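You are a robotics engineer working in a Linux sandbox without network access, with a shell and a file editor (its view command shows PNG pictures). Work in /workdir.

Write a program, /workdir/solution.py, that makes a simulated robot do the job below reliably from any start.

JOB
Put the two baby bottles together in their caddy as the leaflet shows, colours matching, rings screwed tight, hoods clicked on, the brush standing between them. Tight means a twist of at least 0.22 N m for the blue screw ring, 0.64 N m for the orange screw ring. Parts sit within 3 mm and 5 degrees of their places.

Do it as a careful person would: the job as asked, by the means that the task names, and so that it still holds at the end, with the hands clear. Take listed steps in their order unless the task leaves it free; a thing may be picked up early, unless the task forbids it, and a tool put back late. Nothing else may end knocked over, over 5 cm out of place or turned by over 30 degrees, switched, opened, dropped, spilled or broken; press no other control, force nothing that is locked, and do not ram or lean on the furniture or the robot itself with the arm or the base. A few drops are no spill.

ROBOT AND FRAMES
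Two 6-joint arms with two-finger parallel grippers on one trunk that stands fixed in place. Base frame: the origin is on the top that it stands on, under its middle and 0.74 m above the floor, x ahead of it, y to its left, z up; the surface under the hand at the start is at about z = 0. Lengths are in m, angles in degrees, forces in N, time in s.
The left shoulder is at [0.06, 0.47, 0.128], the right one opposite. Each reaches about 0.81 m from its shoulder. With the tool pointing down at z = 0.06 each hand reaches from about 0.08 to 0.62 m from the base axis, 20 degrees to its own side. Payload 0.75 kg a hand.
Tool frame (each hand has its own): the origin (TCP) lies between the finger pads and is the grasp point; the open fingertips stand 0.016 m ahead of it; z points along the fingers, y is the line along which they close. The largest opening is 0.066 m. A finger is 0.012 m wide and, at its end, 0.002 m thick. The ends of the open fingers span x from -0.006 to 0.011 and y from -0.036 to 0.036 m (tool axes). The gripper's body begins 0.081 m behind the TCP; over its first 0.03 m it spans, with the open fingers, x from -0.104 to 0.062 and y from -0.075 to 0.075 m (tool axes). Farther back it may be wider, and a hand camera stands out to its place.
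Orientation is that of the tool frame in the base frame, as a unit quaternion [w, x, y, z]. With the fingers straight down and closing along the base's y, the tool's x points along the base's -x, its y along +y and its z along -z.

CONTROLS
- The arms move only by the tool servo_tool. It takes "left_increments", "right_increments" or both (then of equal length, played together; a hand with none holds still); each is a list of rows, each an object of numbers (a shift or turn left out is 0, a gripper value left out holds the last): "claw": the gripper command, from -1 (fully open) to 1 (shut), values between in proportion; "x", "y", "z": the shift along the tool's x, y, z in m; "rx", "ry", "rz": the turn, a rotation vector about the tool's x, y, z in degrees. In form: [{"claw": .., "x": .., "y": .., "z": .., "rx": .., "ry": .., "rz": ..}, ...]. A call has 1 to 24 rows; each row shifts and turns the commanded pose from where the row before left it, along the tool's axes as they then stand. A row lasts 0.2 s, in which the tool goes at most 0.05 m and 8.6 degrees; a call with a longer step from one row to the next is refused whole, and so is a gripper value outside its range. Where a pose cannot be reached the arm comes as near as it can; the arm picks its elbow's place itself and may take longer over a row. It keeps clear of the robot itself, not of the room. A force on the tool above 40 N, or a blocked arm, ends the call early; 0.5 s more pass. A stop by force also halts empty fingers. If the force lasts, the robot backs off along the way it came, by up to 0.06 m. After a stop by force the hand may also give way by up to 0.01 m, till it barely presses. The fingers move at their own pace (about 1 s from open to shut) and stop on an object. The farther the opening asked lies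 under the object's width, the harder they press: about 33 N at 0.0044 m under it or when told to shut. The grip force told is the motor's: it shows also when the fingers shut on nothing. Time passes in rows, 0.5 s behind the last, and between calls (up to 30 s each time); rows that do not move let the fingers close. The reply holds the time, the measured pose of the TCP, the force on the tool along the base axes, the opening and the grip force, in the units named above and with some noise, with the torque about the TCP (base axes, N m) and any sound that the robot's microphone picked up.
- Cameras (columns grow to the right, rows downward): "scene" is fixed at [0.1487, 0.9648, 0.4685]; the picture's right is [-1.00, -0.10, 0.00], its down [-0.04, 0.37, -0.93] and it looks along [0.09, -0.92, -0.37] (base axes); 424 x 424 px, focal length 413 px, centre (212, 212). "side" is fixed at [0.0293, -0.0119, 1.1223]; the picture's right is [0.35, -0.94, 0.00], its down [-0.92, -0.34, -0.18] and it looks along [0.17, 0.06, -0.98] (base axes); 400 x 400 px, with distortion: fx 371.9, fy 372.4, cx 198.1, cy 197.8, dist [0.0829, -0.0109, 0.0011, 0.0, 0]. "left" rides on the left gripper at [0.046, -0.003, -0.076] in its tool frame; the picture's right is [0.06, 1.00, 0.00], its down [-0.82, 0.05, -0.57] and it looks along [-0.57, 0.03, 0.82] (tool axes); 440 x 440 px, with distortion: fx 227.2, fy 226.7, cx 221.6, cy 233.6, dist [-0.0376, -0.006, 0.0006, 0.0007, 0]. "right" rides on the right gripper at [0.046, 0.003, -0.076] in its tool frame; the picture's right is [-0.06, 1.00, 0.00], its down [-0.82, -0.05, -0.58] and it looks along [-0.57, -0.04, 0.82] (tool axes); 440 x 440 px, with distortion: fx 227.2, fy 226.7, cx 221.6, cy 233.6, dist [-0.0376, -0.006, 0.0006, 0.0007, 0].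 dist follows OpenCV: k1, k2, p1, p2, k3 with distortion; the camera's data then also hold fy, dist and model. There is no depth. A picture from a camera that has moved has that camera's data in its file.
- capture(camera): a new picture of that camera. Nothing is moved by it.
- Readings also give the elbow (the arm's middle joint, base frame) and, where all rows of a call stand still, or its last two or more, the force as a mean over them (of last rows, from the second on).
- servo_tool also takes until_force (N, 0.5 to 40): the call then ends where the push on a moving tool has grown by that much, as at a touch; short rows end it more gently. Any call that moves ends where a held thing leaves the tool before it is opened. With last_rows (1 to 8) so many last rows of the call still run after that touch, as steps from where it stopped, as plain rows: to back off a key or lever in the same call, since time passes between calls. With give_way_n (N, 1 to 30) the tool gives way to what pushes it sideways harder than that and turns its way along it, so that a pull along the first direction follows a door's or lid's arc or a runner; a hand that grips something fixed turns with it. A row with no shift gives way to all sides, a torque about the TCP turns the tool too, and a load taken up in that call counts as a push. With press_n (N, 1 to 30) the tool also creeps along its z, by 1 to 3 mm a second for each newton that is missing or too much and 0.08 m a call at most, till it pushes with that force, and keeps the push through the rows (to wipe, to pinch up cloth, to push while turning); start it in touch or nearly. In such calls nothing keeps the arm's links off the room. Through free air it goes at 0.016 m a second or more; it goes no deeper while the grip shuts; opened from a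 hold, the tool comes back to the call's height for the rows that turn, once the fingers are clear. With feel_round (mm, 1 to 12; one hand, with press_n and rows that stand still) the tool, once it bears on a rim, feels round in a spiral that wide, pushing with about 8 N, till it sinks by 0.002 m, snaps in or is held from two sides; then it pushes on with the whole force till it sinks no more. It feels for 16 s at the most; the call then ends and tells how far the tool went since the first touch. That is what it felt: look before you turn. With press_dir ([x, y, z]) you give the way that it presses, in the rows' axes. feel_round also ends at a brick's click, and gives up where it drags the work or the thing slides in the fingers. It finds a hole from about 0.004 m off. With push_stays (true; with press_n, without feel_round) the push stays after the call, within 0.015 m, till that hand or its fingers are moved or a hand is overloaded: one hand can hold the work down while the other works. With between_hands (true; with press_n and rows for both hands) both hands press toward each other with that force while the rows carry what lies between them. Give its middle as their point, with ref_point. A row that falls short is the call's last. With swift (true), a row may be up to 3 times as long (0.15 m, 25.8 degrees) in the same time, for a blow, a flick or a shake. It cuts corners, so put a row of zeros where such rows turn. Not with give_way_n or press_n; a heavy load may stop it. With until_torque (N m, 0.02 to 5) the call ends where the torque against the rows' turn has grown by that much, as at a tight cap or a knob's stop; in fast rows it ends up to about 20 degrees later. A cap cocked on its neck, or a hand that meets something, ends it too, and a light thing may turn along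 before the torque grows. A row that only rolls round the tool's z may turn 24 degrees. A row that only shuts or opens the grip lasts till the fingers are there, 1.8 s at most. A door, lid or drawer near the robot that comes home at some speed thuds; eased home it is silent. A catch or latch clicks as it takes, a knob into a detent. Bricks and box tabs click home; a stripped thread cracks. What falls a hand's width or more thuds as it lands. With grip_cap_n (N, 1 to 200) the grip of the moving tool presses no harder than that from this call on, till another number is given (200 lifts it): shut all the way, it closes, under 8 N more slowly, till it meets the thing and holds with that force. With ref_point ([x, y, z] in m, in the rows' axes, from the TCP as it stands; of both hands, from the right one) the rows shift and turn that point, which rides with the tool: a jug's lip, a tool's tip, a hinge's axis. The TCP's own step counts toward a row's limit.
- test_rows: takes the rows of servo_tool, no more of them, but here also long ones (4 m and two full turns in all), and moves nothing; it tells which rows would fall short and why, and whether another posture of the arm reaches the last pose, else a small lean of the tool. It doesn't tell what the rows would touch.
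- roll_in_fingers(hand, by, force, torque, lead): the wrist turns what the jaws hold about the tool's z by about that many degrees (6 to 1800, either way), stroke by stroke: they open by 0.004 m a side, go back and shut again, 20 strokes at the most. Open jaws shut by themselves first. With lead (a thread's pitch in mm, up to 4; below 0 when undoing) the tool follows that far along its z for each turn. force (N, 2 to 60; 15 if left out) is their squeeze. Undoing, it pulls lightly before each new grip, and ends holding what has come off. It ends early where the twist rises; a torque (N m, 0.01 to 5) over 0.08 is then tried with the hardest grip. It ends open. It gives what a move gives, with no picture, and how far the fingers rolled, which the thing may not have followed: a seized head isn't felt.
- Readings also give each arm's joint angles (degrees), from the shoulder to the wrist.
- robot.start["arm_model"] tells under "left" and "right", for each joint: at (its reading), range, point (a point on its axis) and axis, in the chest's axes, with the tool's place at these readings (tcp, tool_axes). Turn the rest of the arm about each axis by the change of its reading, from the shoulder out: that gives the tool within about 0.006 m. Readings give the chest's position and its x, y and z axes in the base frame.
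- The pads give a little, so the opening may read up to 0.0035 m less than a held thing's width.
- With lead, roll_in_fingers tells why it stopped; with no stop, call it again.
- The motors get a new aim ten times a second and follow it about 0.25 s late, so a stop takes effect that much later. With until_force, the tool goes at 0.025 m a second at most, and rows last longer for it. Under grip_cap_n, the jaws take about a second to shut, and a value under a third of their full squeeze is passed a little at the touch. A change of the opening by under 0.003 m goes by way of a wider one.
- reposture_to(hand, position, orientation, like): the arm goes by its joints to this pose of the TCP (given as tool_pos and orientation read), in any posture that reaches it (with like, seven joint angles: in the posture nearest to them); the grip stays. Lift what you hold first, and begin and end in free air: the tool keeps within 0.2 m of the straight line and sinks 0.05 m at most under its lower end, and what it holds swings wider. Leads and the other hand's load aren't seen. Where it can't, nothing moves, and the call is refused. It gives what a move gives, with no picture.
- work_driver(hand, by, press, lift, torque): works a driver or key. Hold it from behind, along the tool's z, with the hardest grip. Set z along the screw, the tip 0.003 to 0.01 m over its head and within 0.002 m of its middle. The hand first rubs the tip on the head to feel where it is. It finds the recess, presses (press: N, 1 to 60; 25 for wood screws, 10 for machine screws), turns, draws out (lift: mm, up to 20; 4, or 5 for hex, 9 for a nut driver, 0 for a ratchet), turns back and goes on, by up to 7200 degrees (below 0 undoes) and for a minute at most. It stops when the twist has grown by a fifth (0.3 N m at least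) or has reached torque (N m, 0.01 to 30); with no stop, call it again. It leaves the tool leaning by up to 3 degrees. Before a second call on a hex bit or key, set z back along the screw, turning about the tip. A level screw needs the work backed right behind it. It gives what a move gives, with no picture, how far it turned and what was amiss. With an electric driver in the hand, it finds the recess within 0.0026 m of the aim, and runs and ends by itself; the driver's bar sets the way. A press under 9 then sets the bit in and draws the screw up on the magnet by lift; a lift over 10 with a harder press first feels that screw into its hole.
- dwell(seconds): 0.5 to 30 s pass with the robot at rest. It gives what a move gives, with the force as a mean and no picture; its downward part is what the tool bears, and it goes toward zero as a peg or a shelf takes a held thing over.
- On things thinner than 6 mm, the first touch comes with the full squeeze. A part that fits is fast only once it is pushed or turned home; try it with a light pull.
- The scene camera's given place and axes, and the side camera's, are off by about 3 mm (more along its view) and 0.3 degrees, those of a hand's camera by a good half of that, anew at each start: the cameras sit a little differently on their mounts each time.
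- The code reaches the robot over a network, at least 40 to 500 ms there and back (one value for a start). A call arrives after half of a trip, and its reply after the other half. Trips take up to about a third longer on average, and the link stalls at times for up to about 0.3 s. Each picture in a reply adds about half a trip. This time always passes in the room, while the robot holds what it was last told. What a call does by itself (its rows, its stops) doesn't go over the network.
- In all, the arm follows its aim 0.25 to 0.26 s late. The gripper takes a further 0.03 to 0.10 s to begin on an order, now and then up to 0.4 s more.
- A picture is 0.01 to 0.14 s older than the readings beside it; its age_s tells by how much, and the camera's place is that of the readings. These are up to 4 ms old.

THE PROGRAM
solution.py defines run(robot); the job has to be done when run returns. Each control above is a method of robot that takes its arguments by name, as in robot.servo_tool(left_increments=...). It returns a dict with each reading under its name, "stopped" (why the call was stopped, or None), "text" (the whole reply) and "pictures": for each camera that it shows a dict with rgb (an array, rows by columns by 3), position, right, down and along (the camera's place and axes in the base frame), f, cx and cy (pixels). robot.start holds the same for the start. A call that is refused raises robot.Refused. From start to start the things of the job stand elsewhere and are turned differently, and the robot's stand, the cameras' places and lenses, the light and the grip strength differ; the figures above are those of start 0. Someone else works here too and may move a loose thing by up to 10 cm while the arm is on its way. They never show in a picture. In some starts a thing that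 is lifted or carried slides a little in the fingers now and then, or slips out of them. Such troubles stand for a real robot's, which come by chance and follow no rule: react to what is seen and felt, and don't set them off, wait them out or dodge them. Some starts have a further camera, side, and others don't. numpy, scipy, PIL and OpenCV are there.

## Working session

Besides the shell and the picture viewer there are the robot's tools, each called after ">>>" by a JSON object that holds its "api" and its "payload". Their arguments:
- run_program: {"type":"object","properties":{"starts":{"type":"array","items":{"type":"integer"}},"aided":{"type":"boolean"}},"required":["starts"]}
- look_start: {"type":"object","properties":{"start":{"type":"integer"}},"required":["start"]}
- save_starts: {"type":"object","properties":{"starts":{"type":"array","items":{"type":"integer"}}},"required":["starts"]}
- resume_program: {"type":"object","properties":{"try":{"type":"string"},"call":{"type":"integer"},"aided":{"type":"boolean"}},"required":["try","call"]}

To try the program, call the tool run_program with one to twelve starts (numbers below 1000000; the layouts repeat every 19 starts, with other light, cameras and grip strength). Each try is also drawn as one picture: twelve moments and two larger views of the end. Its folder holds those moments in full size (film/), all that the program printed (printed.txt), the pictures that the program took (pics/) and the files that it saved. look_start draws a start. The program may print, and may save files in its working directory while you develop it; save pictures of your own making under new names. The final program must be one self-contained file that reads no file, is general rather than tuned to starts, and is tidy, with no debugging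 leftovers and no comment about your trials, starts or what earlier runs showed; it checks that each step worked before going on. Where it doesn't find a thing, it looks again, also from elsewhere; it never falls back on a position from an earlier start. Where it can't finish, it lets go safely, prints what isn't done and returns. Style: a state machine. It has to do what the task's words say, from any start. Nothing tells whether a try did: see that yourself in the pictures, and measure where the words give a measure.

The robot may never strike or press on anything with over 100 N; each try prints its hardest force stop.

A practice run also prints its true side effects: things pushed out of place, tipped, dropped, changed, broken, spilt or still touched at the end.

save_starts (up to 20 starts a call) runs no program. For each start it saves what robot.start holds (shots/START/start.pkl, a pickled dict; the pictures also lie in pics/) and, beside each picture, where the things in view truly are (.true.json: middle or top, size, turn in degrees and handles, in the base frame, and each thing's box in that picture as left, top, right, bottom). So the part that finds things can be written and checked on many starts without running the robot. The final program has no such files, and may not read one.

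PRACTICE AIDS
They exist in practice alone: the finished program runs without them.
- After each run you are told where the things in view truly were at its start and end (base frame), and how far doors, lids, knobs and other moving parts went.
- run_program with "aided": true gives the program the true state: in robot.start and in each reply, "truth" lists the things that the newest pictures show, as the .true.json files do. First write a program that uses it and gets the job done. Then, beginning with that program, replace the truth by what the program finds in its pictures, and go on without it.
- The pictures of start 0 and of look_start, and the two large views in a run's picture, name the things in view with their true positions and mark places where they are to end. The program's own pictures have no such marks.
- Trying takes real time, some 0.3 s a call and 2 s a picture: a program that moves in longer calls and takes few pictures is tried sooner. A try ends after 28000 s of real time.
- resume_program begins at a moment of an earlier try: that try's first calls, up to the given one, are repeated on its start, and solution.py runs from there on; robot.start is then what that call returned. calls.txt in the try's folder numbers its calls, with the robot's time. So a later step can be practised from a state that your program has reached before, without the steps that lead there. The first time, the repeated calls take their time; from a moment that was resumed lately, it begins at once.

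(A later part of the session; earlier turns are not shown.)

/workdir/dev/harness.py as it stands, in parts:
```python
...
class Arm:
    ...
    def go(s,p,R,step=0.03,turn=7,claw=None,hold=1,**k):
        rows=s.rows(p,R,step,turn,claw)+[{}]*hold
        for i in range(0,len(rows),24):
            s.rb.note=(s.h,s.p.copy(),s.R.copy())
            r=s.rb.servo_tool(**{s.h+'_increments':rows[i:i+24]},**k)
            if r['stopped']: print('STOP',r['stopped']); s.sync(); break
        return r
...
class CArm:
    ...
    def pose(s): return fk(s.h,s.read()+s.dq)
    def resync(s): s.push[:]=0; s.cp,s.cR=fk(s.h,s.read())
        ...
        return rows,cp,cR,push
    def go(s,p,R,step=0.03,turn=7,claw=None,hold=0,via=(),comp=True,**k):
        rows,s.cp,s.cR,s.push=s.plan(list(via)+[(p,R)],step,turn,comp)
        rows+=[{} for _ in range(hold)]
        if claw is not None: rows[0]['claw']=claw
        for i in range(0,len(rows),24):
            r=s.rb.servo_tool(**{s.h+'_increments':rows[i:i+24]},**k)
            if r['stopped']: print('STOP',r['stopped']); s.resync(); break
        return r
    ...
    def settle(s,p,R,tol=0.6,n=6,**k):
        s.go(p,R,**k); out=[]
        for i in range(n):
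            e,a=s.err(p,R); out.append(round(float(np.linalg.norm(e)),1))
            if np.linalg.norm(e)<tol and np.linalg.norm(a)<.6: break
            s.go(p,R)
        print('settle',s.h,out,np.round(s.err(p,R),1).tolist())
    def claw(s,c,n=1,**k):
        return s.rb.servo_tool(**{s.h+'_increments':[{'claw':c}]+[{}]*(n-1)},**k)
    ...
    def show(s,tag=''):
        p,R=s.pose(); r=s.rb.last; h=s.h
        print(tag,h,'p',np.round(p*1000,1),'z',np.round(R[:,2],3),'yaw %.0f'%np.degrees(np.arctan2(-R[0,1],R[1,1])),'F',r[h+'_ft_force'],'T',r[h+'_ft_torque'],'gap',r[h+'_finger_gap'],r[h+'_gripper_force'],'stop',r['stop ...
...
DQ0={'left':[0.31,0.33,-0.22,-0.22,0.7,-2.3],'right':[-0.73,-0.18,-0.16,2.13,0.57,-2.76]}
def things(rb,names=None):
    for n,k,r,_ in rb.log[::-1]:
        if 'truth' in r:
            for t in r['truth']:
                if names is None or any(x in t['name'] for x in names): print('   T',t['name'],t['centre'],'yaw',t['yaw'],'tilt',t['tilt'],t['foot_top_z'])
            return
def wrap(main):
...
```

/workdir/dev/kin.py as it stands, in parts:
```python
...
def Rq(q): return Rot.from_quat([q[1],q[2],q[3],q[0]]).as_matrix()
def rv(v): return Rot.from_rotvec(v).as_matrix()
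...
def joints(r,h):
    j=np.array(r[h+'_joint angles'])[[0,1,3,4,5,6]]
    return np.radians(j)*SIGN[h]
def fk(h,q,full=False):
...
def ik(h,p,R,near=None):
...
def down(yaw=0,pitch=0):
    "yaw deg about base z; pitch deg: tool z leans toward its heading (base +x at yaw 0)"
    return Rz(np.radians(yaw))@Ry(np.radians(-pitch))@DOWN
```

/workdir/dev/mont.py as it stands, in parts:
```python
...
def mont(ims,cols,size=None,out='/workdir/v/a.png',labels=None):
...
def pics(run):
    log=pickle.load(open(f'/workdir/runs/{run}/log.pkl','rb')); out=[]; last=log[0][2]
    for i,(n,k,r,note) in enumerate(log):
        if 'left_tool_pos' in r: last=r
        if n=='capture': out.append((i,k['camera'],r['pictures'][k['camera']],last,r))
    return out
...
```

View /workdir/v/a.png

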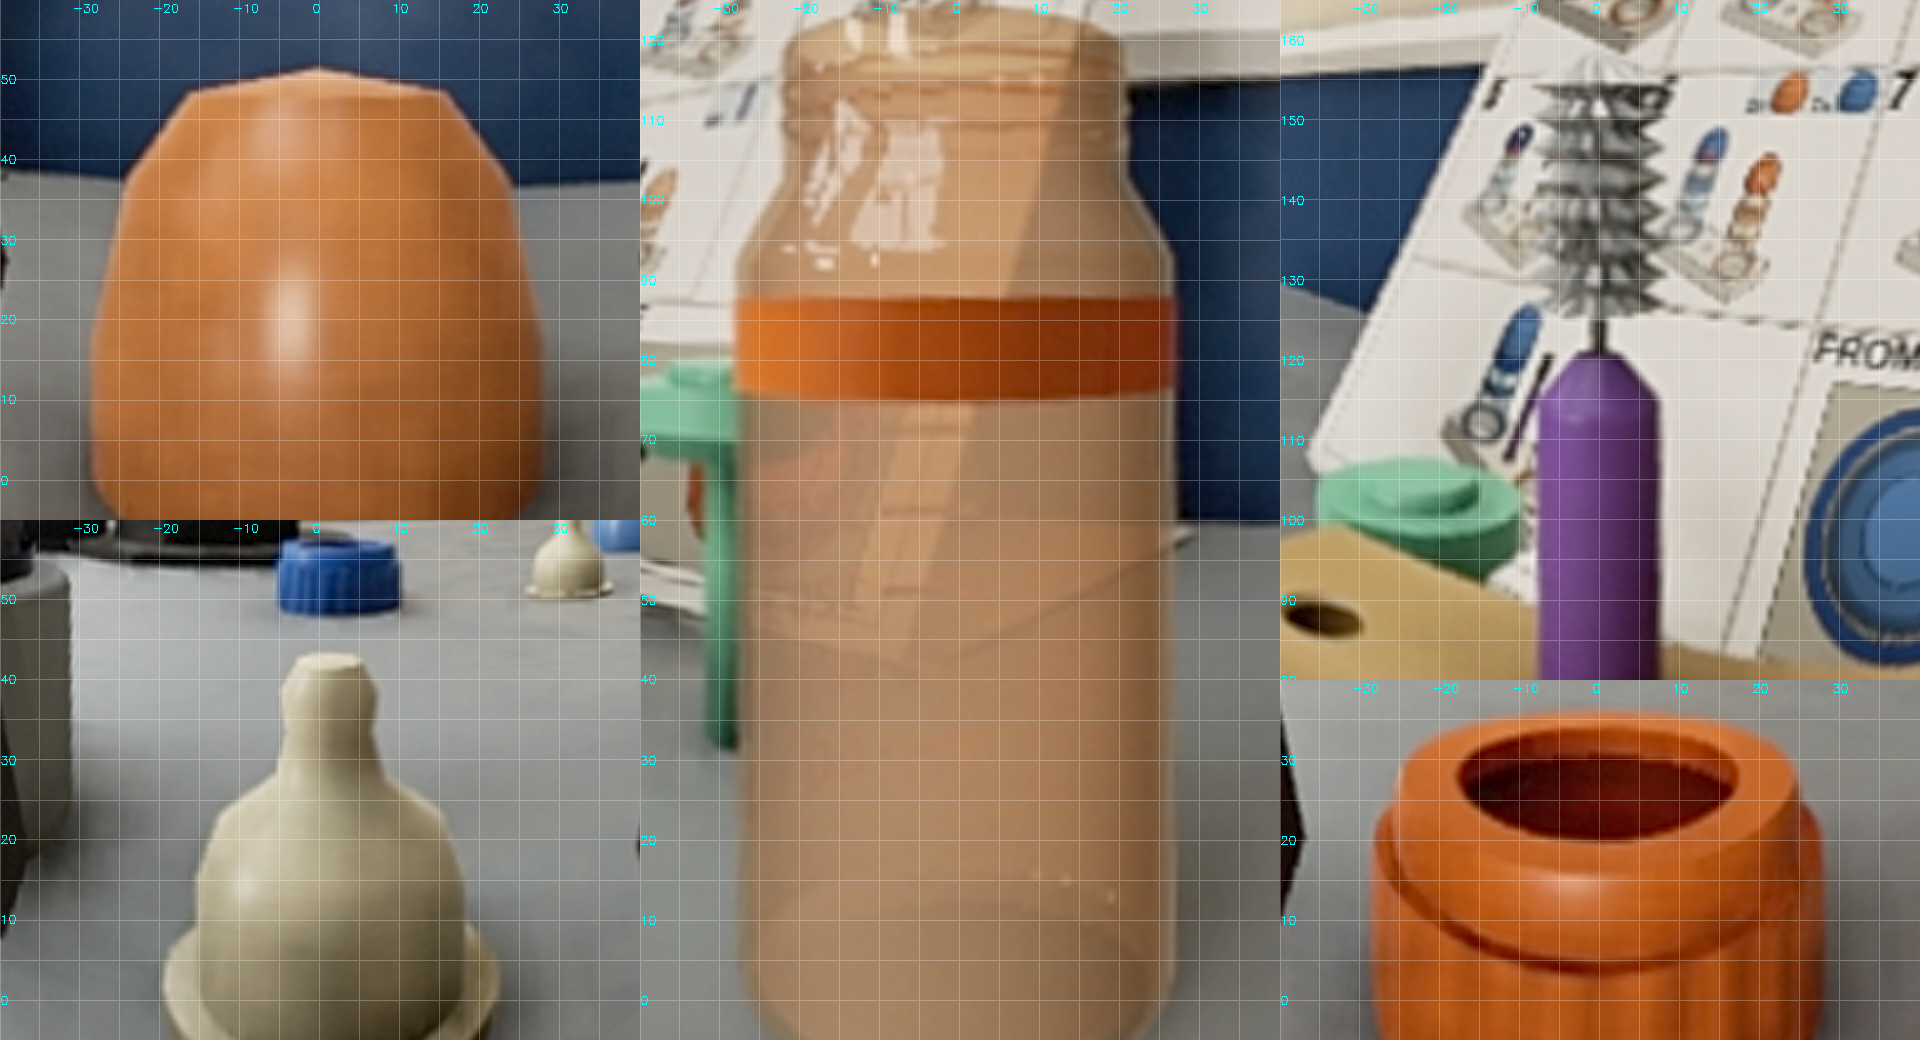

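View /workdir/v/b.png

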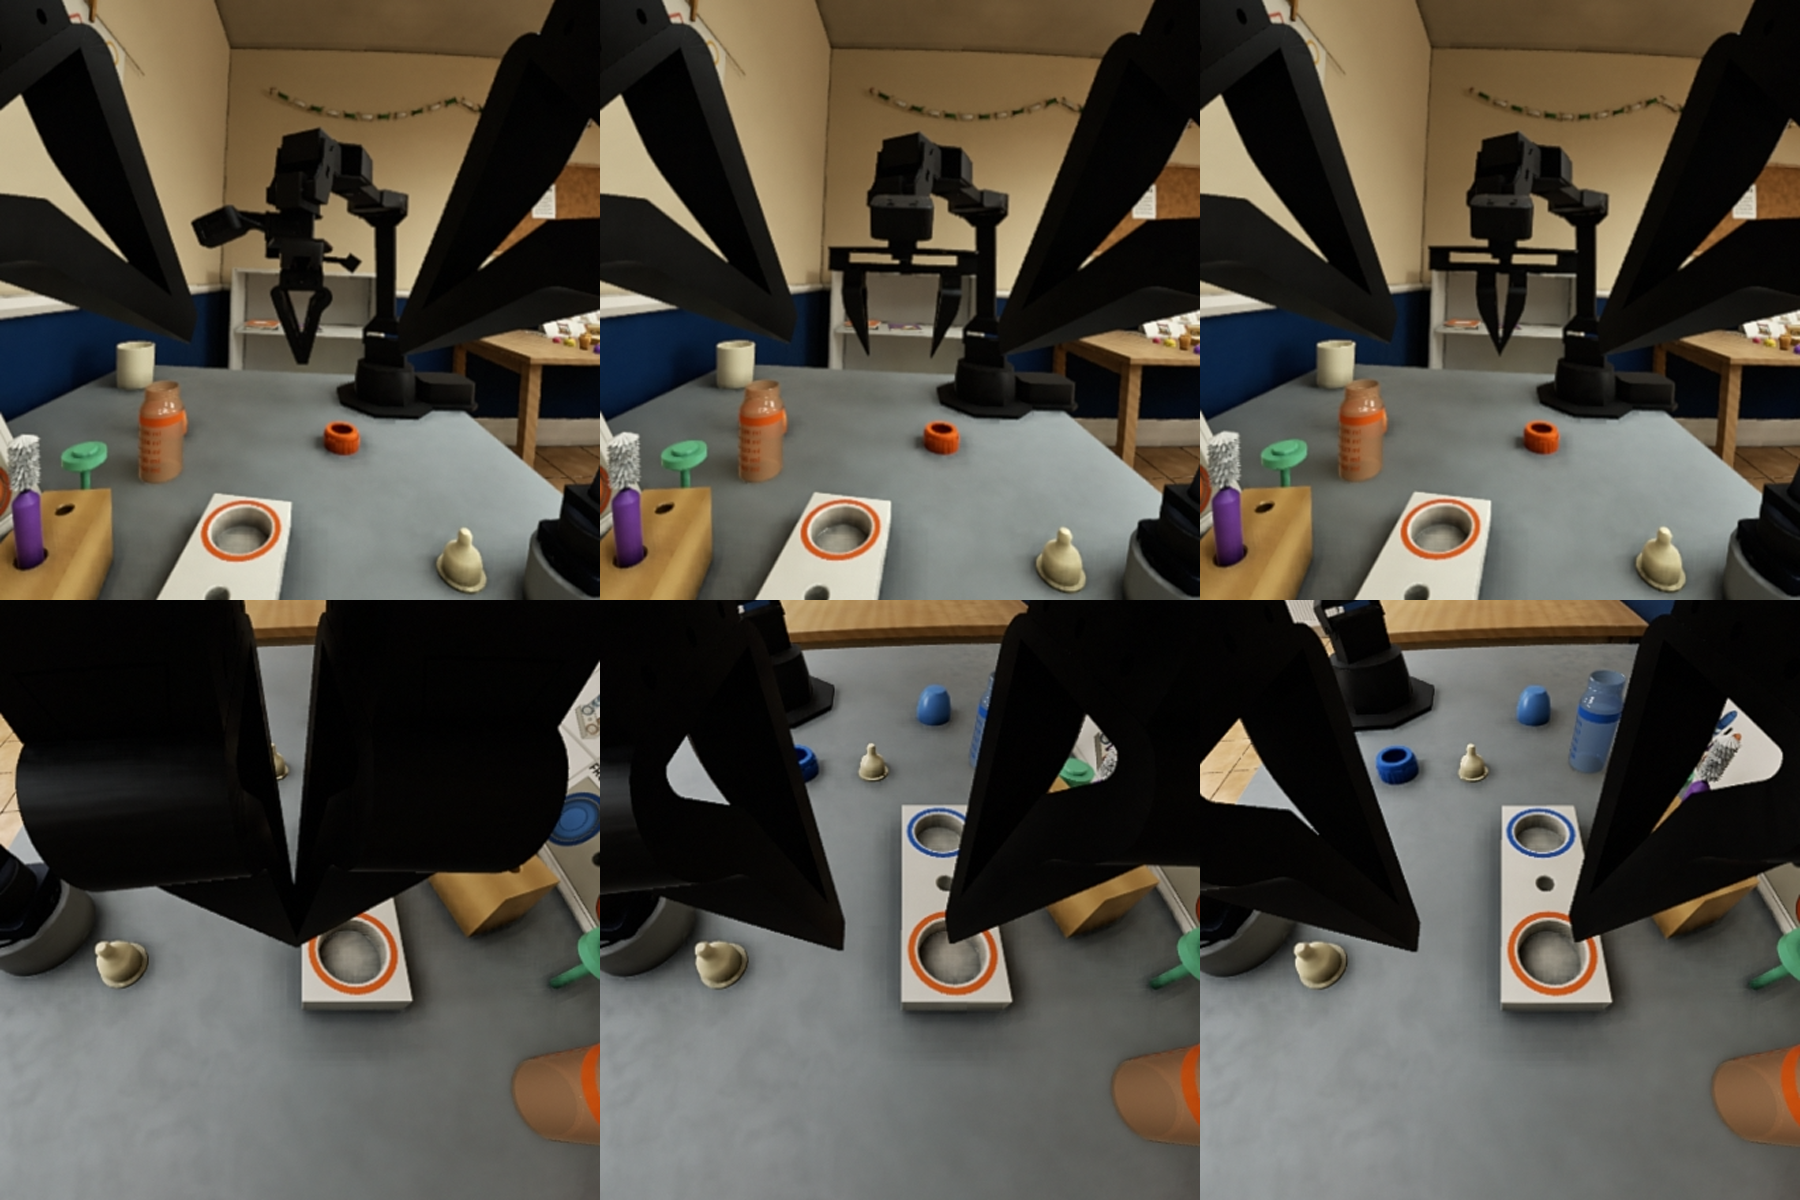

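```bash
cd /workdir; cat >> dev/harness.py <<'E'
def up(a,z):
    p,R=a.pose(); return a.go([p[0],p[1],z],R)
def over(a,xy,z,R,safe=0.2,**k):
    p,R0=a.pose(); s=max(safe,z)
    a.go([xy[0],xy[1],s],R,via=[([p[0],p[1],max(s,p[2])],R0)]); a.settle([xy[0],xy[1],z],R,tol=1.0,n=4,**k)
def lower(a,xy,zs,R,step=0.01):
    for z in zs:
        a.go([xy[0],xy[1],z],R,step=step,hold=0); a.show('  z%.3f'%z)
def gap2claw(g): return 1-2*g/0.066
def snap(rb,*cams,names=None):
    for c in cams: rb.capture(camera=c)
    things(rb,names)
E
cat > solution.py <<'E'
import sys; sys.path.insert(0,'/workdir/dev')
from harness import *
OW=(0.2973,-0.0538); BW=(0.3067,0.0818)
def main(rb):
    L,R=[CArm(rb,h,DQ0[h]) for h in ['left','right']]
    L.go([0.2,0.16,0.22],down(-65,40),via=[([0.25,0.25,0.3],down(-20,10))])
    D=down(30); xy=(0.428,-0.167)
    over(R,xy,0.15,D,safe=0.22); R.settle([*xy,0.118],D,tol=1,n=3); R.claw(1); R.show('grip'); snap(rb,'right',names=['orange feed'])
    up(R,0.17); R.show('lifted'); snap(rb,'right',names=['orange feed'])
    over(R,OW,0.155,D,safe=0.17); snap(rb,'right','left',names=['orange feed'])
    lower(R,OW,[0.148,0.142,0.135,0.128,0.124,0.121,0.118],D); snap(rb,'right',names=['orange feed','caddy'])
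    R.claw(-1); R.show('open'); up(R,0.18); snap(rb,'right','left',names=['orange feed','caddy'])
    xy=(0.476,-0.089); D=down(0)
    over(R,xy,0.11,D,safe=0.18); snap(rb,'right',names=['tube'])
    R.settle([*xy,0.074],D,tol=1,n=3); snap(rb,'right',names=['tube']); R.claw(1); R.show('grip'); snap(rb,'right',names=['tube'])
    up(R,0.21); R.show(); over(R,OW,0.205,D,safe=0.21); snap(rb,'right','left',names=['tube'])
    lower(R,OW,[0.15,0.142,0.138,0.135,0.132],D); snap(rb,'right','left',names=['tube'])
run=wrap(main)
E
```

```text
(no output)
```

>>> {"api": "run_program", "payload": {"starts": [0], "aided": true}}

```text
start 0: the program ran to its end; ended at 31 s after 32 calls; force stops 0; side effects: none; picture: runs/008_start0/film.png
truly, at the start (base frame, m): bottle caddy middle [0.302, 0.014, 0.015], turned -94.0 degrees; blue feeding bottle middle [0.402, 0.244, 0.059], turned -108.0 degrees; green vent tube middle [0.456, 0.125, 0.038], turned 84.0 degrees; bottle teat middle [0.234, 0.235, 0.022], turned -96.0 degrees; orange feeding bottle middle [0.428, -0.167, 0.059], turned 155.0 degrees; green vent tube middle [0.476, -0.089, 0.038], turned -93.0 degrees; bottle teat middle [0.092, -0.043, 0.022], turned -161.0 degrees; teat brush middle [0.423, 0.041, 0.082], turned -76.0 degrees; blue screw ring middle [0.127, 0.245, 0.014], turned 82.0 degrees; blue bottle hood middle [0.341, 0.386, 0.025], turned -40.0 degrees; orange screw ring middle [0.179, -0.265, 0.014], turned -74.0 degrees; orange bottle hood middle [0.465, -0.278, 0.025], turned 5.0 degrees; drip stand middle [0.423, 0.041, 0.035], turned -76.0 degrees; leaflet middle [0.632, 0.112, 0.133], turned -92.0 degrees
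truly, at the end (base frame, m): bottle caddy middle [0.302, 0.014, 0.015], turned -94.0 degrees; blue feeding bottle middle [0.402, 0.244, 0.059], turned -108.0 degrees; green vent tube middle [0.456, 0.125, 0.038], turned 84.0 degrees; bottle teat middle [0.234, 0.235, 0.022], turned -96.0 degrees; orange feeding bottle middle [0.297, -0.054, 0.067], turned 156.0 degrees; green vent tube middle [0.476, -0.089, 0.038], turned -93.0 degrees; bottle teat middle [0.092, -0.043, 0.022], turned -161.0 degrees; teat brush middle [0.423, 0.041, 0.082], turned -76.0 degrees; blue screw ring middle [0.127, 0.245, 0.014], turned 82.0 degrees; blue bottle hood middle [0.341, 0.386, 0.025], turned -40.0 degrees; orange screw ring middle [0.179, -0.265, 0.014], turned -74.0 degrees; orange bottle hood middle [0.465, -0.278, 0.025], turned 5.0 degrees; drip stand middle [0.423, 0.041, 0.035], turned -76.0 degrees; leaflet middle [0.632, 0.112, 0.133], turned -92.0 degrees
Traceback (most recent call last):
  File "/workdir/dev/harness.py", line 112, in run
    try: main(rb)
         ~~~~^^^^
  File "solution.py", line 14, in main
    over(R,xy,0.11,D,safe=0.18); snap(rb,'right',names=['tube'])
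    ~~~~^^^^^^^^^^^^^^^^^^^^^^^
  File "/workdir/dev/harness.py", line 120, in over
    a.go([xy[0],xy[1],s],R,via=[([p[0],p[1],max(s,p[2])],R0)]); a.settle([xy[0],xy[1],z],R,tol=1.0,n=4,**k)
    ~~~~^^^^^^^^^^^^^^^^^^^^^^^^^^^^^^^^^^^^^^^^^^^^^^^^^^^^^^
  File "/workdir/dev/harness.py", line 71, in go
    rows,s.cp,s.cR,s.push=s.plan(list(via)+[(p,R)],step,turn,comp)
                          ~~~~~~^^^^^^^^^^^^^^^^^^^^^^^^^^^^^^^^^^
  File "/workdir/dev/harness.py", line 63, in plan
    assert ok(qn),('unreachable',p,qn)
           ~~^^^^
AssertionError: ('unreachable', array([ 0.476, -0.089,  0.18 ]), None)
```

```bash
cd /workdir; cat runs/008*/out.txt; tail -3 runs/008*/calls.txt
```

```text
settle right [4.7, 0.8] [[0.3, 0.5, -0.6], [0.4, -0.3, 0.0]]
settle right [1.6, 3.1, 2.3] [[0.0, -0.5, -1.3], [-0.1, 0.2, -0.3]]
grip right p [ 428.2 -167.6  119.6] z [ 0.003 -0.003 -1.   ] yaw 30 F [-0.2, -0.2, 1.2] T [-0.05, -0.03, 0.06] gap 0.0418 32.7 stop None []
   T orange feeding bottle [0.428, -0.169, 0.06] yaw 156.0 tilt 0 [0.001, 0.119]
lifted right p [ 428.9 -167.   165. ] z [-0.001 -0.007 -1.   ] yaw 30 F [-0.2, -0.6, -2.3] T [0.01, 0.03, 0.01] gap 0.0418 32.7 stop None []
   T orange feeding bottle [0.429, -0.169, 0.106] yaw 156.0 tilt 0 [0.047, 0.165]
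settle right [2.5, 1.4, 2.6, 1.9] [[1.2, -0.4, 3.6], [0.3, -0.2, 0.0]]
   T orange feeding bottle [0.299, -0.055, 0.099] yaw 156.0 tilt 1 [0.04, 0.159]
  z0.148 right p [296.8 -52.  150.4] z [ 0.003  0.005 -1.   ] yaw 30 F [1.0, -0.1, 0.0] T [-0.02, 0.04, 0.04] gap 0.0418 32.8 stop None []
  z0.142 right p [296.7 -53.1 142.9] z [ 0.001 -0.002 -1.   ] yaw 30 F [1.1, 2.4, 1.3] T [0.13, -0.01, -0.01] gap 0.0418 32.7 stop None []
  z0.135 right p [296.7 -53.2 134.5] z [ 0.002  0.003 -1.   ] yaw 30 F [0.9, 2.4, 0.8] T [0.09, -0.01, -0.05] gap 0.0418 32.5 stop None []
  z0.128 right p [296.7 -53.6 128.5] z [ 0.003  0.005 -1.   ] yaw 30 F [0.4, 1.5, 0.9] T [0.11, 0.01, 0.0] gap 0.0418 32.7 stop None []
  z0.124 right p [296.7 -53.4 126.4] z [ 0.002  0.002 -1.   ] yaw 30 F [-1.8, -0.2, 6.0] T [-0.05, -0.05, -0.03] gap 0.0418 32.4 stop None []
  z0.121 right p [297.6 -53.8 126.5] z [-0.003  0.006 -1.   ] yaw 30 F [-3.1, -1.8, 11.9] T [-0.24, -0.01, -0.07] gap 0.0418 32.0 stop None []
  z0.118 right p [298.  -52.8 126.2] z [ 0.006  0.01  -1.   ] yaw 30 F [-1.2, -0.6, 19.1] T [-0.39, 0.1, -0.07] gap 0.0418 32.7 stop None []
   T bottle caddy [0.302, 0.014, 0.015] yaw -94.0 tilt 0 [0.0, 0.03]
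   T orange feeding bottle [0.297, -0.054, 0.067] yaw 156.0 tilt 1 [0.008, 0.126]
open right p [296.6 -54.8 109.2] z [-0.005 -0.018 -1.   ] yaw 30 F [0.1, 0.0, 1.5] T [-0.04, 0.05, 0.05] gap 0.0656 0.1 stop None []
   T bottle caddy [0.302, 0.014, 0.015] yaw -94.0 tilt 0 [0.0, 0.03]
   T orange feeding bottle [0.297, -0.054, 0.067] yaw 156.0 tilt 0 [0.008, 0.126]
Traceback (most recent call last):
  File "/workdir/dev/harness.py", line 112, in run
    try: main(rb)
         ~~~~^^^^
  File "solution.py", line 14, in main
    over(R,xy,0.11,D,safe=0.18); snap(rb,'right',names=['tube'])
    ~~~~^^^^^^^^^^^^^^^^^^^^^^^
  File "/workdir/dev/harness.py", line 120, in over
    a.go([xy[0],xy[1],s],R,via=[([p[0],p[1],max(s,p[2])],R0)]); a.settle([xy[0],xy[1],z],R,tol=1.0,n=4,**k)
    ~~~~^^^^^^^^^^^^^^^^^^^^^^^^^^^^^^^^^^^^^^^^^^^^^^^^^^^^^^
  File "/workdir/dev/harness.py", line 71, in go
    rows,s.cp,s.cR,s.push=s.plan(list(via)+[(p,R)],step,turn,comp)
                          ~~~~~~^^^^^^^^^^^^^^^^^^^^^^^^^^^^^^^^^^
  File "/workdir/dev/harness.py", line 63, in plan
    assert ok(qn),('unreachable',p,qn)
           ~~^^^^
AssertionError: ('unreachable', array([ 0.476, -0.089,  0.18 ]), None)
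30 30.7 s servo_tool
31 30.8 s capture
32 31.0 s capture
```

```bash
cd /workdir/dev; cat > t8.py <<'E'
from kin import *; import pickle,sys
np.set_printoptions(suppress=True,linewidth=200,precision=2,sign=' ',floatmode='fixed')
log=pickle.load(open(f'/workdir/runs/{sys.argv[1]}/log.pkl','rb')); h=sys.argv[2]
def qm(r): return ik(h,np.array(r[h+'_tool_pos']),Rq(r[h+'_orientation']),joints(r,h))
last=log[0][2]; cp,cR=fk(h,qm(last)); qc0=qm(last)
for i,(n,k,r,_) in enumerate(log):
    if n=='servo_tool' and h+'_increments' in k:
        for w in k[h+'_increments']:
            cp=cp+cR@[w.get(a,0) for a in 'xyz']; cR=cR@rv(np.radians([w.get(a,0) for a in('rx','ry','rz')]))
        qc=ik(h,cp,cR,qm(r))
        if qc is None: continue
        if int(sys.argv[3])<=i<int(sys.argv[4]): print(i,len(k[h+'_increments']),'dc',np.degrees(qc-qc0).clip(-9,9),'dm',np.degrees(qm(r)-qm(last)).clip(-9,9),'e',np.degrees(qc-qm(r)),'dt%.1f'%(r['time']-last['time']))
        qc0=qc
        if r['stopped']: qc0=qm(r); cp,cR=fk(h,qc0)
    if 'left_tool_pos' in r: last=r
E
python3 t8.py 006_start0 right 0 30
```

```text
1 6 dc [-1.83 -9.00  9.00 -2.33 -9.00  1.02] dm [-1.61 -9.00  9.00 -2.25 -9.00  0.73] e [-0.21 -0.53  0.51 -0.08 -0.46  0.29] dt1.9
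2 10 dc [ 9.00 -9.00  9.00 -9.00 -9.00  9.00] dm [ 9.00 -9.00  9.00 -9.00 -9.00  9.00] e [-0.35  0.05  0.17  0.14 -0.11 -0.42] dt2.6
3 6 dc [-0.94  9.00  9.00 -9.00 -9.00  9.00] dm [-2.05  9.00  9.00 -9.00 -9.00  9.00] e [ 0.76  1.57  0.43  0.12 -0.46  1.31] dt1.9
4 1 dc [ 1.92  0.52  0.26 -0.02 -0.18  1.74] dm [ 1.84  1.18  0.46 -1.04 -0.29  3.02] e [ 0.84  0.92  0.23  1.14 -0.35  0.03] dt0.8
5 1 dc [-0.72 -1.65 -1.03  1.18  0.27 -1.68] dm [-0.07 -1.13 -0.16  1.23  0.07 -1.45] e [ 0.20  0.40 -0.64  1.09 -0.15 -0.19] dt0.9
6 1 dc [-0.25  1.48 -0.04 -0.37  0.04  0.58] dm [-0.23  0.86 -0.11 -0.34 -0.19  0.68] e [ 0.18  1.01 -0.57  1.05  0.08 -0.30] dt0.8
7 1 dc [-0.02 -1.38  0.69  0.29  0.22 -0.91] dm [ 0.10 -0.46  0.06  0.09  0.11 -0.24] e [ 0.06  0.09  0.06  1.25  0.19 -0.96] dt0.9
8 1 dc [-0.12  0.78  0.02  0.04  0.11 -0.26] dm [-0.03  0.14  0.22 -0.05  0.11 -0.15] e [-0.03  0.73 -0.14  1.34  0.19 -1.08] dt0.8
9 1 dc [-0.09 -0.64 -0.82  0.09  0.00 -0.11] dm [-0.06 -0.08 -0.17  0.50  0.24 -0.46] e [-0.06  0.17 -0.79  0.93 -0.05 -0.73] dt0.9
11 16 dc [-9.00  0.42 -9.00  4.04 -9.00 -9.00] dm [-9.00 -0.53 -9.00  6.21 -9.00 -9.00] e [-0.27  1.12 -1.14 -1.23 -0.33  0.19] dt4.1
12 6 dc [-0.20  9.00  9.00 -9.00 -6.19  9.00] dm [-0.35  9.00  9.00 -9.00 -6.91  9.00] e [-0.12  0.65  0.17  0.13  0.39 -0.85] dt1.8
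13 1 dc [ 0.54 -1.48  0.47  1.52  0.56 -1.84] dm [-0.00 -0.28  0.49  0.21  0.35 -0.53] e [ 0.42 -0.55  0.15  1.44  0.60 -2.15] dt0.9
14 1 dc [ 0.15 -0.20 -0.02  1.15  0.21 -0.90] dm [ 0.03 -0.27  0.05  0.72  0.01 -0.66] e [ 0.54 -0.49  0.08  1.87  0.81 -2.39] dt0.8
16 10 dc [ 9.00 -9.00 -9.00  9.00  1.18 -9.00] dm [ 9.00 -9.00 -9.00  9.00  2.05 -9.00] e [-0.06  0.92 -1.18  0.39 -0.06 -1.19] dt2.9
17 5 dc [-1.00  9.00  9.00 -9.00 -9.00  9.00] dm [-0.82  9.00  9.00 -9.00 -9.00  9.00] e [-0.25  1.29 -0.09 -0.61  0.50  0.11] dt1.7
18 1 dc [ 0.61  0.37  0.25 -0.84  0.40  0.90] dm [ 0.29  0.85  0.18 -2.55  0.95  2.49] e [ 0.07  0.81 -0.02  1.10 -0.06 -1.47] dt0.8
19 1 dc [-0.40 -1.48  0.07  1.87 -0.71 -1.98] dm [ 0.12 -0.56 -0.01  2.50 -0.60 -2.45] e [-0.45 -0.10  0.06  0.47 -0.17 -1.01] dt0.9
20 1 dc [-0.27  1.05  0.08 -0.95  0.09  1.27] dm [-0.47 -0.01  0.05 -0.29 -0.62  0.49] e [-0.25  0.96  0.08 -0.19  0.54 -0.23] dt0.8
21 1 dc [ 0.68  0.13  0.02 -0.49  0.79  0.38] dm [ 0.16  0.12  0.03 -0.12  0.58  0.22] e [ 0.27  0.97  0.08 -0.56  0.75 -0.07] dt0.9
22 1 dc [ 0.12 -0.03 -0.01 -0.38  0.09  0.16] dm [ 0.29  0.21  0.01 -0.59  0.43  0.23] e [ 0.10  0.73  0.05 -0.35  0.40 -0.14] dt0.8
23 1 dc [-0.57 -1.24 -0.02  0.37 -0.50 -0.35] dm [-0.06 -0.31 -0.01  0.54 -0.57 -0.72] e [-0.41 -0.19  0.04 -0.52  0.46  0.23] dt0.9
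25 10 dc [-6.30  8.30 -9.00  9.00  9.00 -9.00] dm [-6.71  7.15 -9.00  9.00  9.00 -9.00] e [-0.00  0.96 -1.29 -0.44  0.61  0.17] dt2.9
26 2 dc [ 0.81  1.92  8.63 -0.33 -9.00  1.09] dm [ 0.54  2.37  6.80 -0.12 -9.00  0.81] e [ 0.27  0.51  0.54 -0.65 -0.58  0.46] dt1.0
27 1 dc [-0.53 -1.45  1.00 -0.06 -1.03 -0.51] dm [-0.03 -0.14  1.25 -0.19 -1.57  0.02] e [-0.23 -0.80  0.29 -0.53 -0.04 -0.08] dt1.1
28 1 dc [-0.10 -0.31 -1.09  0.29  0.70 -0.14] dm [-0.18 -0.28 -0.26  0.38  0.51 -0.38] e [-0.15 -0.84 -0.53 -0.62  0.15  0.16] dt0.8
```

```bash
cd /workdir; sed -i 's/def go(s,p,R,step=0.03,turn=7,claw=None,hold=0,/def go(s,p,R,step=0.03,turn=7,claw=None,hold=2,/; s/step=step,hold=0); a.show/step=step,hold=1); a.show/' dev/harness.py
cat > solution.py <<'E'
import sys; sys.path.insert(0,'/workdir/dev')
from harness import *
OW=(0.2973,-0.0538); BW=(0.3067,0.0818)
def main(rb):
    L,R=[CArm(rb,h,DQ0[h]) for h in ['left','right']]
    xy=(0.476,-0.089); D=down(0)
    R.go([*xy,0.11],D,via=[([0.38,-0.13,0.18],D)]); R.settle([*xy,0.11],D,tol=1,n=3); snap(rb,'right',names=['tube'])
    R.settle([*xy,0.074],D,tol=1,n=3); snap(rb,'right',names=['tube']); R.claw(1); R.show('grip'); snap(rb,'right',names=['tube'])
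    R.go([0.37,-0.13,0.215],D,via=[([*xy,0.11],D)]); R.show(); over(R,OW,0.21,D,safe=0.215); snap(rb,'right','left',names=['tube'])
    lower(R,OW,[0.15,0.142,0.138,0.135,0.132,0.13],D); snap(rb,'right','left',names=['tube'])
    R.resync(); R.go([*OW,R.pose()[0][2]],D); R.claw(-1); R.show('open'); up(R,0.18); snap(rb,'right','left',names=['tube'])
    xy=(0.092,-0.043); D=down(80)
    over(R,xy,0.07,D,safe=0.2); snap(rb,'right',names=['e teat'])
    R.settle([*xy,0.022],D,tol=1,n=3); R.claw(1); R.show('grip'); snap(rb,'right',names=['e teat'])
    D=down(30); over(R,OW,0.17,D,safe=0.18); snap(rb,'right','left',names=['e teat'])
    lower(R,OW,[0.162,0.158,0.155,0.152,0.15,0.148],D); snap(rb,'right','left',names=['e teat','tube'])
    R.resync(); R.go([*OW,R.pose()[0][2]],D); R.claw(-1); R.show('open'); up(R,0.2); snap(rb,'right','left',names=['e teat','tube'])
    xy=(0.179,-0.265)
    over(R,xy,0.06,D,safe=0.21); R.settle([*xy,0.019],D,tol=1,n=3); R.claw(1); R.show('grip'); snap(rb,'right',names=['orange sc'])
    over(R,OW,0.2,D,safe=0.21); snap(rb,'right','left',names=['orange sc'])
    lower(R,OW,[0.17,0.16,0.15,0.145,0.14,0.135,0.132],D); snap(rb,'right','left',names=['e teat','tube','orange'])
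run=wrap(main)
E
```

```text
(no output)
```

>>> {"api": "resume_program", "payload": {"try": "008_start0", "call": 32, "aided": true}}

```text
start 0: the program ran to its end; ended at 134 s after 88 calls; force stops 2, the hardest at 46 N; side effects: orange vent is still touched; orange ring is still touched; picture: runs/009_start0/film.png
truly, at the start (base frame, m): bottle caddy middle [0.302, 0.014, 0.015], turned -94.0 degrees; blue feeding bottle middle [0.402, 0.244, 0.059], turned -108.0 degrees; green vent tube middle [0.456, 0.125, 0.038], turned 84.0 degrees; bottle teat middle [0.234, 0.235, 0.022], turned -96.0 degrees; orange feeding bottle middle [0.428, -0.167, 0.059], turned 155.0 degrees; green vent tube middle [0.476, -0.089, 0.038], turned -93.0 degrees; bottle teat middle [0.092, -0.043, 0.022], turned -161.0 degrees; teat brush middle [0.423, 0.041, 0.082], turned -76.0 degrees; blue screw ring middle [0.127, 0.245, 0.014], turned 82.0 degrees; blue bottle hood middle [0.341, 0.386, 0.025], turned -40.0 degrees; orange screw ring middle [0.179, -0.265, 0.014], turned -74.0 degrees; orange bottle hood middle [0.465, -0.278, 0.025], turned 5.0 degrees; drip stand middle [0.423, 0.041, 0.035], turned -76.0 degrees; leaflet middle [0.632, 0.112, 0.133], turned -92.0 degrees
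truly, at the end (base frame, m): bottle caddy middle [0.302, 0.014, 0.015], turned -94.0 degrees; blue feeding bottle middle [0.402, 0.244, 0.059], turned -108.0 degrees; green vent tube middle [0.456, 0.125, 0.038], turned 84.0 degrees; bottle teat middle [0.234, 0.235, 0.022], turned -96.0 degrees; orange feeding bottle middle [0.302, -0.063, 0.071], turned 162.0 degrees; green vent tube middle [0.313, -0.08, 0.106], turned -84.0 degrees; bottle teat middle [0.199, -0.024, 0.014], turned 49.0 degrees; teat brush middle [0.423, 0.041, 0.082], turned -76.0 degrees; blue screw ring middle [0.127, 0.245, 0.014], turned 82.0 degrees; blue bottle hood middle [0.341, 0.386, 0.025], turned -40.0 degrees; orange screw ring middle [0.303, -0.053, 0.157], turned -74.0 degrees; orange bottle hood middle [0.465, -0.278, 0.025], turned 5.0 degrees; drip stand middle [0.423, 0.041, 0.035], turned -76.0 degrees; leaflet middle [0.632, 0.112, 0.133], turned -92.0 degrees
```

```bash
cd /workdir; grep -v "0.456, 0.125\|0.234, 0.235" runs/009*/out.txt; tail -3 runs/009*/calls.txt
```

```text
settle right [1.5, 0.8] [[0.2, -0.8, -0.3], [-0.0, 0.2, 0.1]]
   T green vent tube [0.476, -0.089, 0.038] yaw -93.0 tilt 0 [0.0, 0.075]
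settle right [8.6, 2.6, 4.0] [[-3.0, -1.6, -7.4], [-0.6, 0.7, 0.1]]
   T green vent tube [0.476, -0.089, 0.038] yaw -93.0 tilt 0 [0.0, 0.075]
grip right p [474.6 -89.8  67.9] z [-0.005 -0.002 -1.   ] yaw -0 F [4.4, 3.8, -0.3] T [-0.03, 0.06, 0.03] gap 0.0389 32.8 stop None []
   T green vent tube [0.478, -0.09, 0.039] yaw -93.0 tilt 2 [0.0, 0.077]
 right p [ 369.5 -131.8  218.8] z [ 0.003 -0.001 -1.   ] yaw 0 F [4.0, 2.6, 0.8] T [0.02, 0.0, 0.05] gap 0.0388 33.0 stop None []
settle right [2.9, 1.2, 3.1, 2.0] [[-0.8, -0.0, -2.2], [-0.0, 0.0, 0.2]]
   T green vent tube [0.301, -0.054, 0.18] yaw -93.0 tilt 2 [0.141, 0.218]
  z0.150 right p [297.5 -53.2 152.2] z [-0.003 -0.    -1.   ] yaw -0 F [0.4, 0.8, 1.1] T [-0.09, -0.02, 0.02] gap 0.0388 33.5 stop None []
  z0.142 right p [297.3 -54.2 142.4] z [-0.003 -0.    -1.   ] yaw -0 F [0.1, 1.5, 6.7] T [-0.14, 0.05, -0.1] gap 0.0388 32.3 stop None []
  z0.138 right p [298.4 -54.2 142.5] z [ 0.008  0.003 -1.   ] yaw -0 F [-0.3, -0.3, 12.4] T [-0.28, 0.05, -0.06] gap 0.0389 33.3 stop None []
  z0.135 right p [298.2 -54.3 142.3] z [ 0.01   0.011 -1.   ] yaw -0 F [-1.0, -2.2, 14.6] T [-0.36, 0.05, -0.03] gap 0.0389 33.0 stop None []
  z0.132 right p [297.4 -49.  141.2] z [ 0.011  0.039 -0.999] yaw 0 F [-0.2, -1.6, 20.1] T [0.4, 0.02, -0.04] gap 0.0389 32.7 stop None []
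  z0.130 right p [296.7 -50.1 141.5] z [ 0.01   0.029 -1.   ] yaw 0 F [-0.3, -1.1, 27.6] T [0.71, 0.15, 0.01] gap 0.0389 32.7 stop None []
   T green vent tube [0.301, -0.05, 0.113] yaw -93.0 tilt 4 [0.074, 0.153]
open right p [297.3 -52.8 141.5] z [ 0.001 -0.004 -1.   ] yaw -0 F [-1.5, -1.2, 27.3] T [0.87, 0.13, 0.02] gap 0.0661 0.4 stop None []
   T green vent tube [0.303, -0.062, 0.105] yaw -87.0 tilt 14 [0.062, 0.149]
settle right [7.1, 1.4, 1.0] [[0.2, 0.9, -0.3], [-0.2, -0.2, -0.1]]
   T bottle teat [0.092, -0.043, 0.022] yaw -161.0 tilt 0 [0.0, 0.044]
settle right [14.2, 13.9, 13.8] [[-1.3, -0.6, 13.5], [0.1, 0.3, 0.4]]
grip right p [ 90.8 -45.2  34.7] z [-0.006 -0.006 -1.   ] yaw 80 F [-0.5, -2.0, 0.8] T [0.04, 0.02, -0.04] gap 0.029 32.9 stop None []
   T bottle teat [0.091, -0.044, 0.022] yaw -161.0 tilt 0 [0.0, 0.044]
STOP stopped in row 13 (right hand): the held thing left the tool; the commanded pose is now the measured one
settle right [5.5, 3.0, 1.6, 2.4] [[-0.2, 0.3, -1.3], [0.2, -0.1, -0.0]]
   T bottle teat [0.199, -0.024, 0.014] yaw 49.0 tilt 110 [-0.022, 0.049]
  z0.162 right p [297.6 -53.5 164.9] z [ 0.002  0.001 -1.   ] yaw 30 F [0.5, 0.9, 2.1] T [-0.05, 0.05, -0.07] gap 0.0001 23.2 stop None []
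  z0.158 right p [297.  -53.6 159.2] z [ 0.    -0.002 -1.   ] yaw 30 F [-0.9, 0.5, 0.9] T [-0.05, 0.02, 0.02] gap 0.0001 22.7 stop None []
  z0.155 right p [297.9 -52.8 158.4] z [ 0.005  0.014 -1.   ] yaw 30 F [0.2, 1.3, 10.2] T [-0.1, 0.06, 0.0] gap 0.0001 22.8 stop None []
  z0.152 right p [298.2 -53.8 158.2] z [ 0.01   0.011 -1.   ] yaw 30 F [-1.3, -1.1, 14.2] T [0.09, 0.0, -0.07] gap 0.0001 23.7 stop None []
  z0.150 right p [298.5 -52.5 158.3] z [ 0.012  0.018 -1.   ] yaw 30 F [0.4, -1.6, 22.1] T [-0.1, 0.14, 0.03] gap 0.0001 23.2 stop None []
  z0.148 right p [298.5 -52.3 158.1] z [ 0.01   0.019 -1.   ] yaw 30 F [-0.3, -3.2, 26.5] T [-0.09, 0.11, -0.05] gap 0.0001 23.1 stop None []
   T green vent tube [0.304, -0.06, 0.105] yaw -87.0 tilt 14 [0.062, 0.148]
   T bottle teat [0.199, -0.024, 0.014] yaw 49.0 tilt 110 [-0.022, 0.049]
open right p [289.1 -48.8 159.4] z [ 0.002  0.007 -1.   ] yaw 31 F [-1.6, 1.9, 27.1] T [-0.66, -0.4, -0.02] gap 0.0655 0.1 stop None []
   T green vent tube [0.309, -0.081, 0.106] yaw -84.0 tilt 6 [0.066, 0.146]
   T bottle teat [0.199, -0.024, 0.014] yaw 49.0 tilt 110 [-0.022, 0.049]
settle right [5.1, 1.0, 2.5, 2.9] [[-0.1, 1.1, -0.1], [-0.1, 0.4, -0.0]]
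settle right [0.8] [[-0.2, 0.7, -0.0], [0.2, 0.0, -0.2]]
grip right p [ 178.9 -264.5   18.8] z [ 0.004  0.002 -1.   ] yaw 30 F [0.4, 0.3, 6.0] T [-0.14, 0.03, 0.01] gap 0.0538 32.7 stop None []
   T orange screw ring [0.179, -0.266, 0.014] yaw -74.0 tilt 0 [0.0, 0.028]
settle right [1.1, 0.9] [[0.4, 0.6, -0.6], [-0.0, 0.1, -0.2]]
   T orange screw ring [0.298, -0.055, 0.194] yaw -74.0 tilt 0 [0.18, 0.209]
  z0.170 right p [298.2 -52.6 169.9] z [-0.002  0.    -1.   ] yaw 30 F [2.8, 3.4, 0.3] T [0.01, -0.01, -0.01] gap 0.0538 32.6 stop None []
  z0.160 right p [297.6 -53.4 163.1] z [ 0.009  0.005 -1.   ] yaw 30 F [2.1, 2.8, 4.1] T [-0.1, 0.01, 0.01] gap 0.0538 32.5 stop None []
  z0.150 right p [300.  -52.4 162.1] z [ 0.018  0.027 -0.999] yaw 30 F [0.1, 1.9, 15.4] T [-0.32, -0.26, 0.02] gap 0.0538 32.5 stop None []
  z0.145 right p [300.2 -53.  161.6] z [ 0.018  0.027 -0.999] yaw 30 F [-0.2, -1.4, 25.5] T [-0.61, -0.16, 0.02] gap 0.0538 33.0 stop None []
STOP stopped in row 4 (right hand): the force on the tool passed its limit at 44 N (the readings are from after the stop); the commanded pose is now the measured one
  z0.140 right p [302.  -52.3 160.7] z [ 0.032  0.032 -0.999] yaw 30 F [-0.6, 0.7, 4.2] T [-0.09, -0.03, 0.0] gap 0.0541 33.3 stop stopped in row 4 (right hand): the force on the tool passed its limit at 44 N (the readings are from after the stop); the commanded pose is now the measured one ['stops so far: 1, the hardest at 44 N', 'stopped in row 4 (right hand): the force on the tool passed its limit at 44 N (the readings are from after the stop); the commanded pose is now the measured one']
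  z0.135 right p [302.2 -52.  160.4] z [ 0.035  0.043 -0.998] yaw 30 F [0.7, 1.4, 27.0] T [-0.74, -0.14, 0.02] gap 0.0541 32.6 stop None ['stops so far: 1, the hardest at 44 N']
STOP stopped in row 4 (right hand): the force on the tool passed its limit at 46 N (the readings are from after the stop); the commanded pose is now the measured one
  z0.132 right p [303.  -51.5 160.7] z [ 0.042  0.049 -0.998] yaw 30 F [-0.3, 0.1, 4.3] T [-0.09, -0.01, 0.0] gap 0.0541 33.1 stop stopped in row 4 (right hand): the force on the tool passed its limit at 46 N (the readings are from after the stop); the commanded pose is now the measured one ['stops so far: 2, the hardest at 46 N', 'stopped in row 4 (right hand): the force on the tool passed its limit at 46 N (the readings are from after the stop); the commanded pose is now the measured one']
   T orange feeding bottle [0.302, -0.063, 0.071] yaw 162.0 tilt 14 [0.004, 0.138]
   T green vent tube [0.313, -0.08, 0.106] yaw -84.0 tilt 3 [0.067, 0.144]
   T bottle teat [0.199, -0.024, 0.014] yaw 49.0 tilt 110 [-0.022, 0.049]
   T orange screw ring [0.303, -0.053, 0.157] yaw -74.0 tilt 3 [0.141, 0.173]
   T orange bottle hood [0.465, -0.278, 0.025] yaw 5.0 tilt 0 [0.0, 0.05]
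118 133.1 s servo_tool
119 133.3 s capture
120 133.5 s capture
```

```bash
cd /workdir/dev; python3 - <<'E'
from mont import *
A=pics('009_start0')
print([(i,p[1]) for i,p in enumerate(A)])
def cr(p,x0=100,y0=110,n=240): return p[2]['rgb'][::-1,::-1][y0:y0+n,x0:x0+n]
I=[0,2,3,4,5,6,9,10]
mont([cr(A[i]) for i in I],4,440,labels=I)
E
grep capture /workdir/runs/009_start0/calls.txt | tr '\n' ' '
```

```text
[(0, 'right'), (1, 'right'), (2, 'right'), (3, 'right'), (4, 'left'), (5, 'right'), (6, 'left'), (7, 'right'), (8, 'left'), (9, 'right'), (10, 'right'), (11, 'right'), (12, 'left'), (13, 'right'), (14, 'left'), (15, 'right'), (16, 'left'), (17, 'right'), (18, 'right'), (19, 'left'), (20, 'right'), (21, 'left')]
10 13.0 s capture 12 14.4 s capture 19 20.9 s capture 20 21.2 s capture 28 27.4 s capture 31 30.2 s capture 32 30.4 s capture 36 36.2 s capture 41 41.6 s capture 43 43.1 s capture 51 54.3 s capture 52 54.5 s capture 59 62.7 s capture 60 62.9 s capture 64 67.1 s capture 65 67.3 s capture 70 76.0 s capture 76 81.0 s capture 83 90.9 s capture 84 91.1 s capture 91 97.9 s capture 92 98.1 s capture 96 102.7 s capture 97 102.9 s capture 106 116.5 s capture 110 123.5 s capture 111 123.7 s capture 119 133.3 s capture 120 133.5 s capture 
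```

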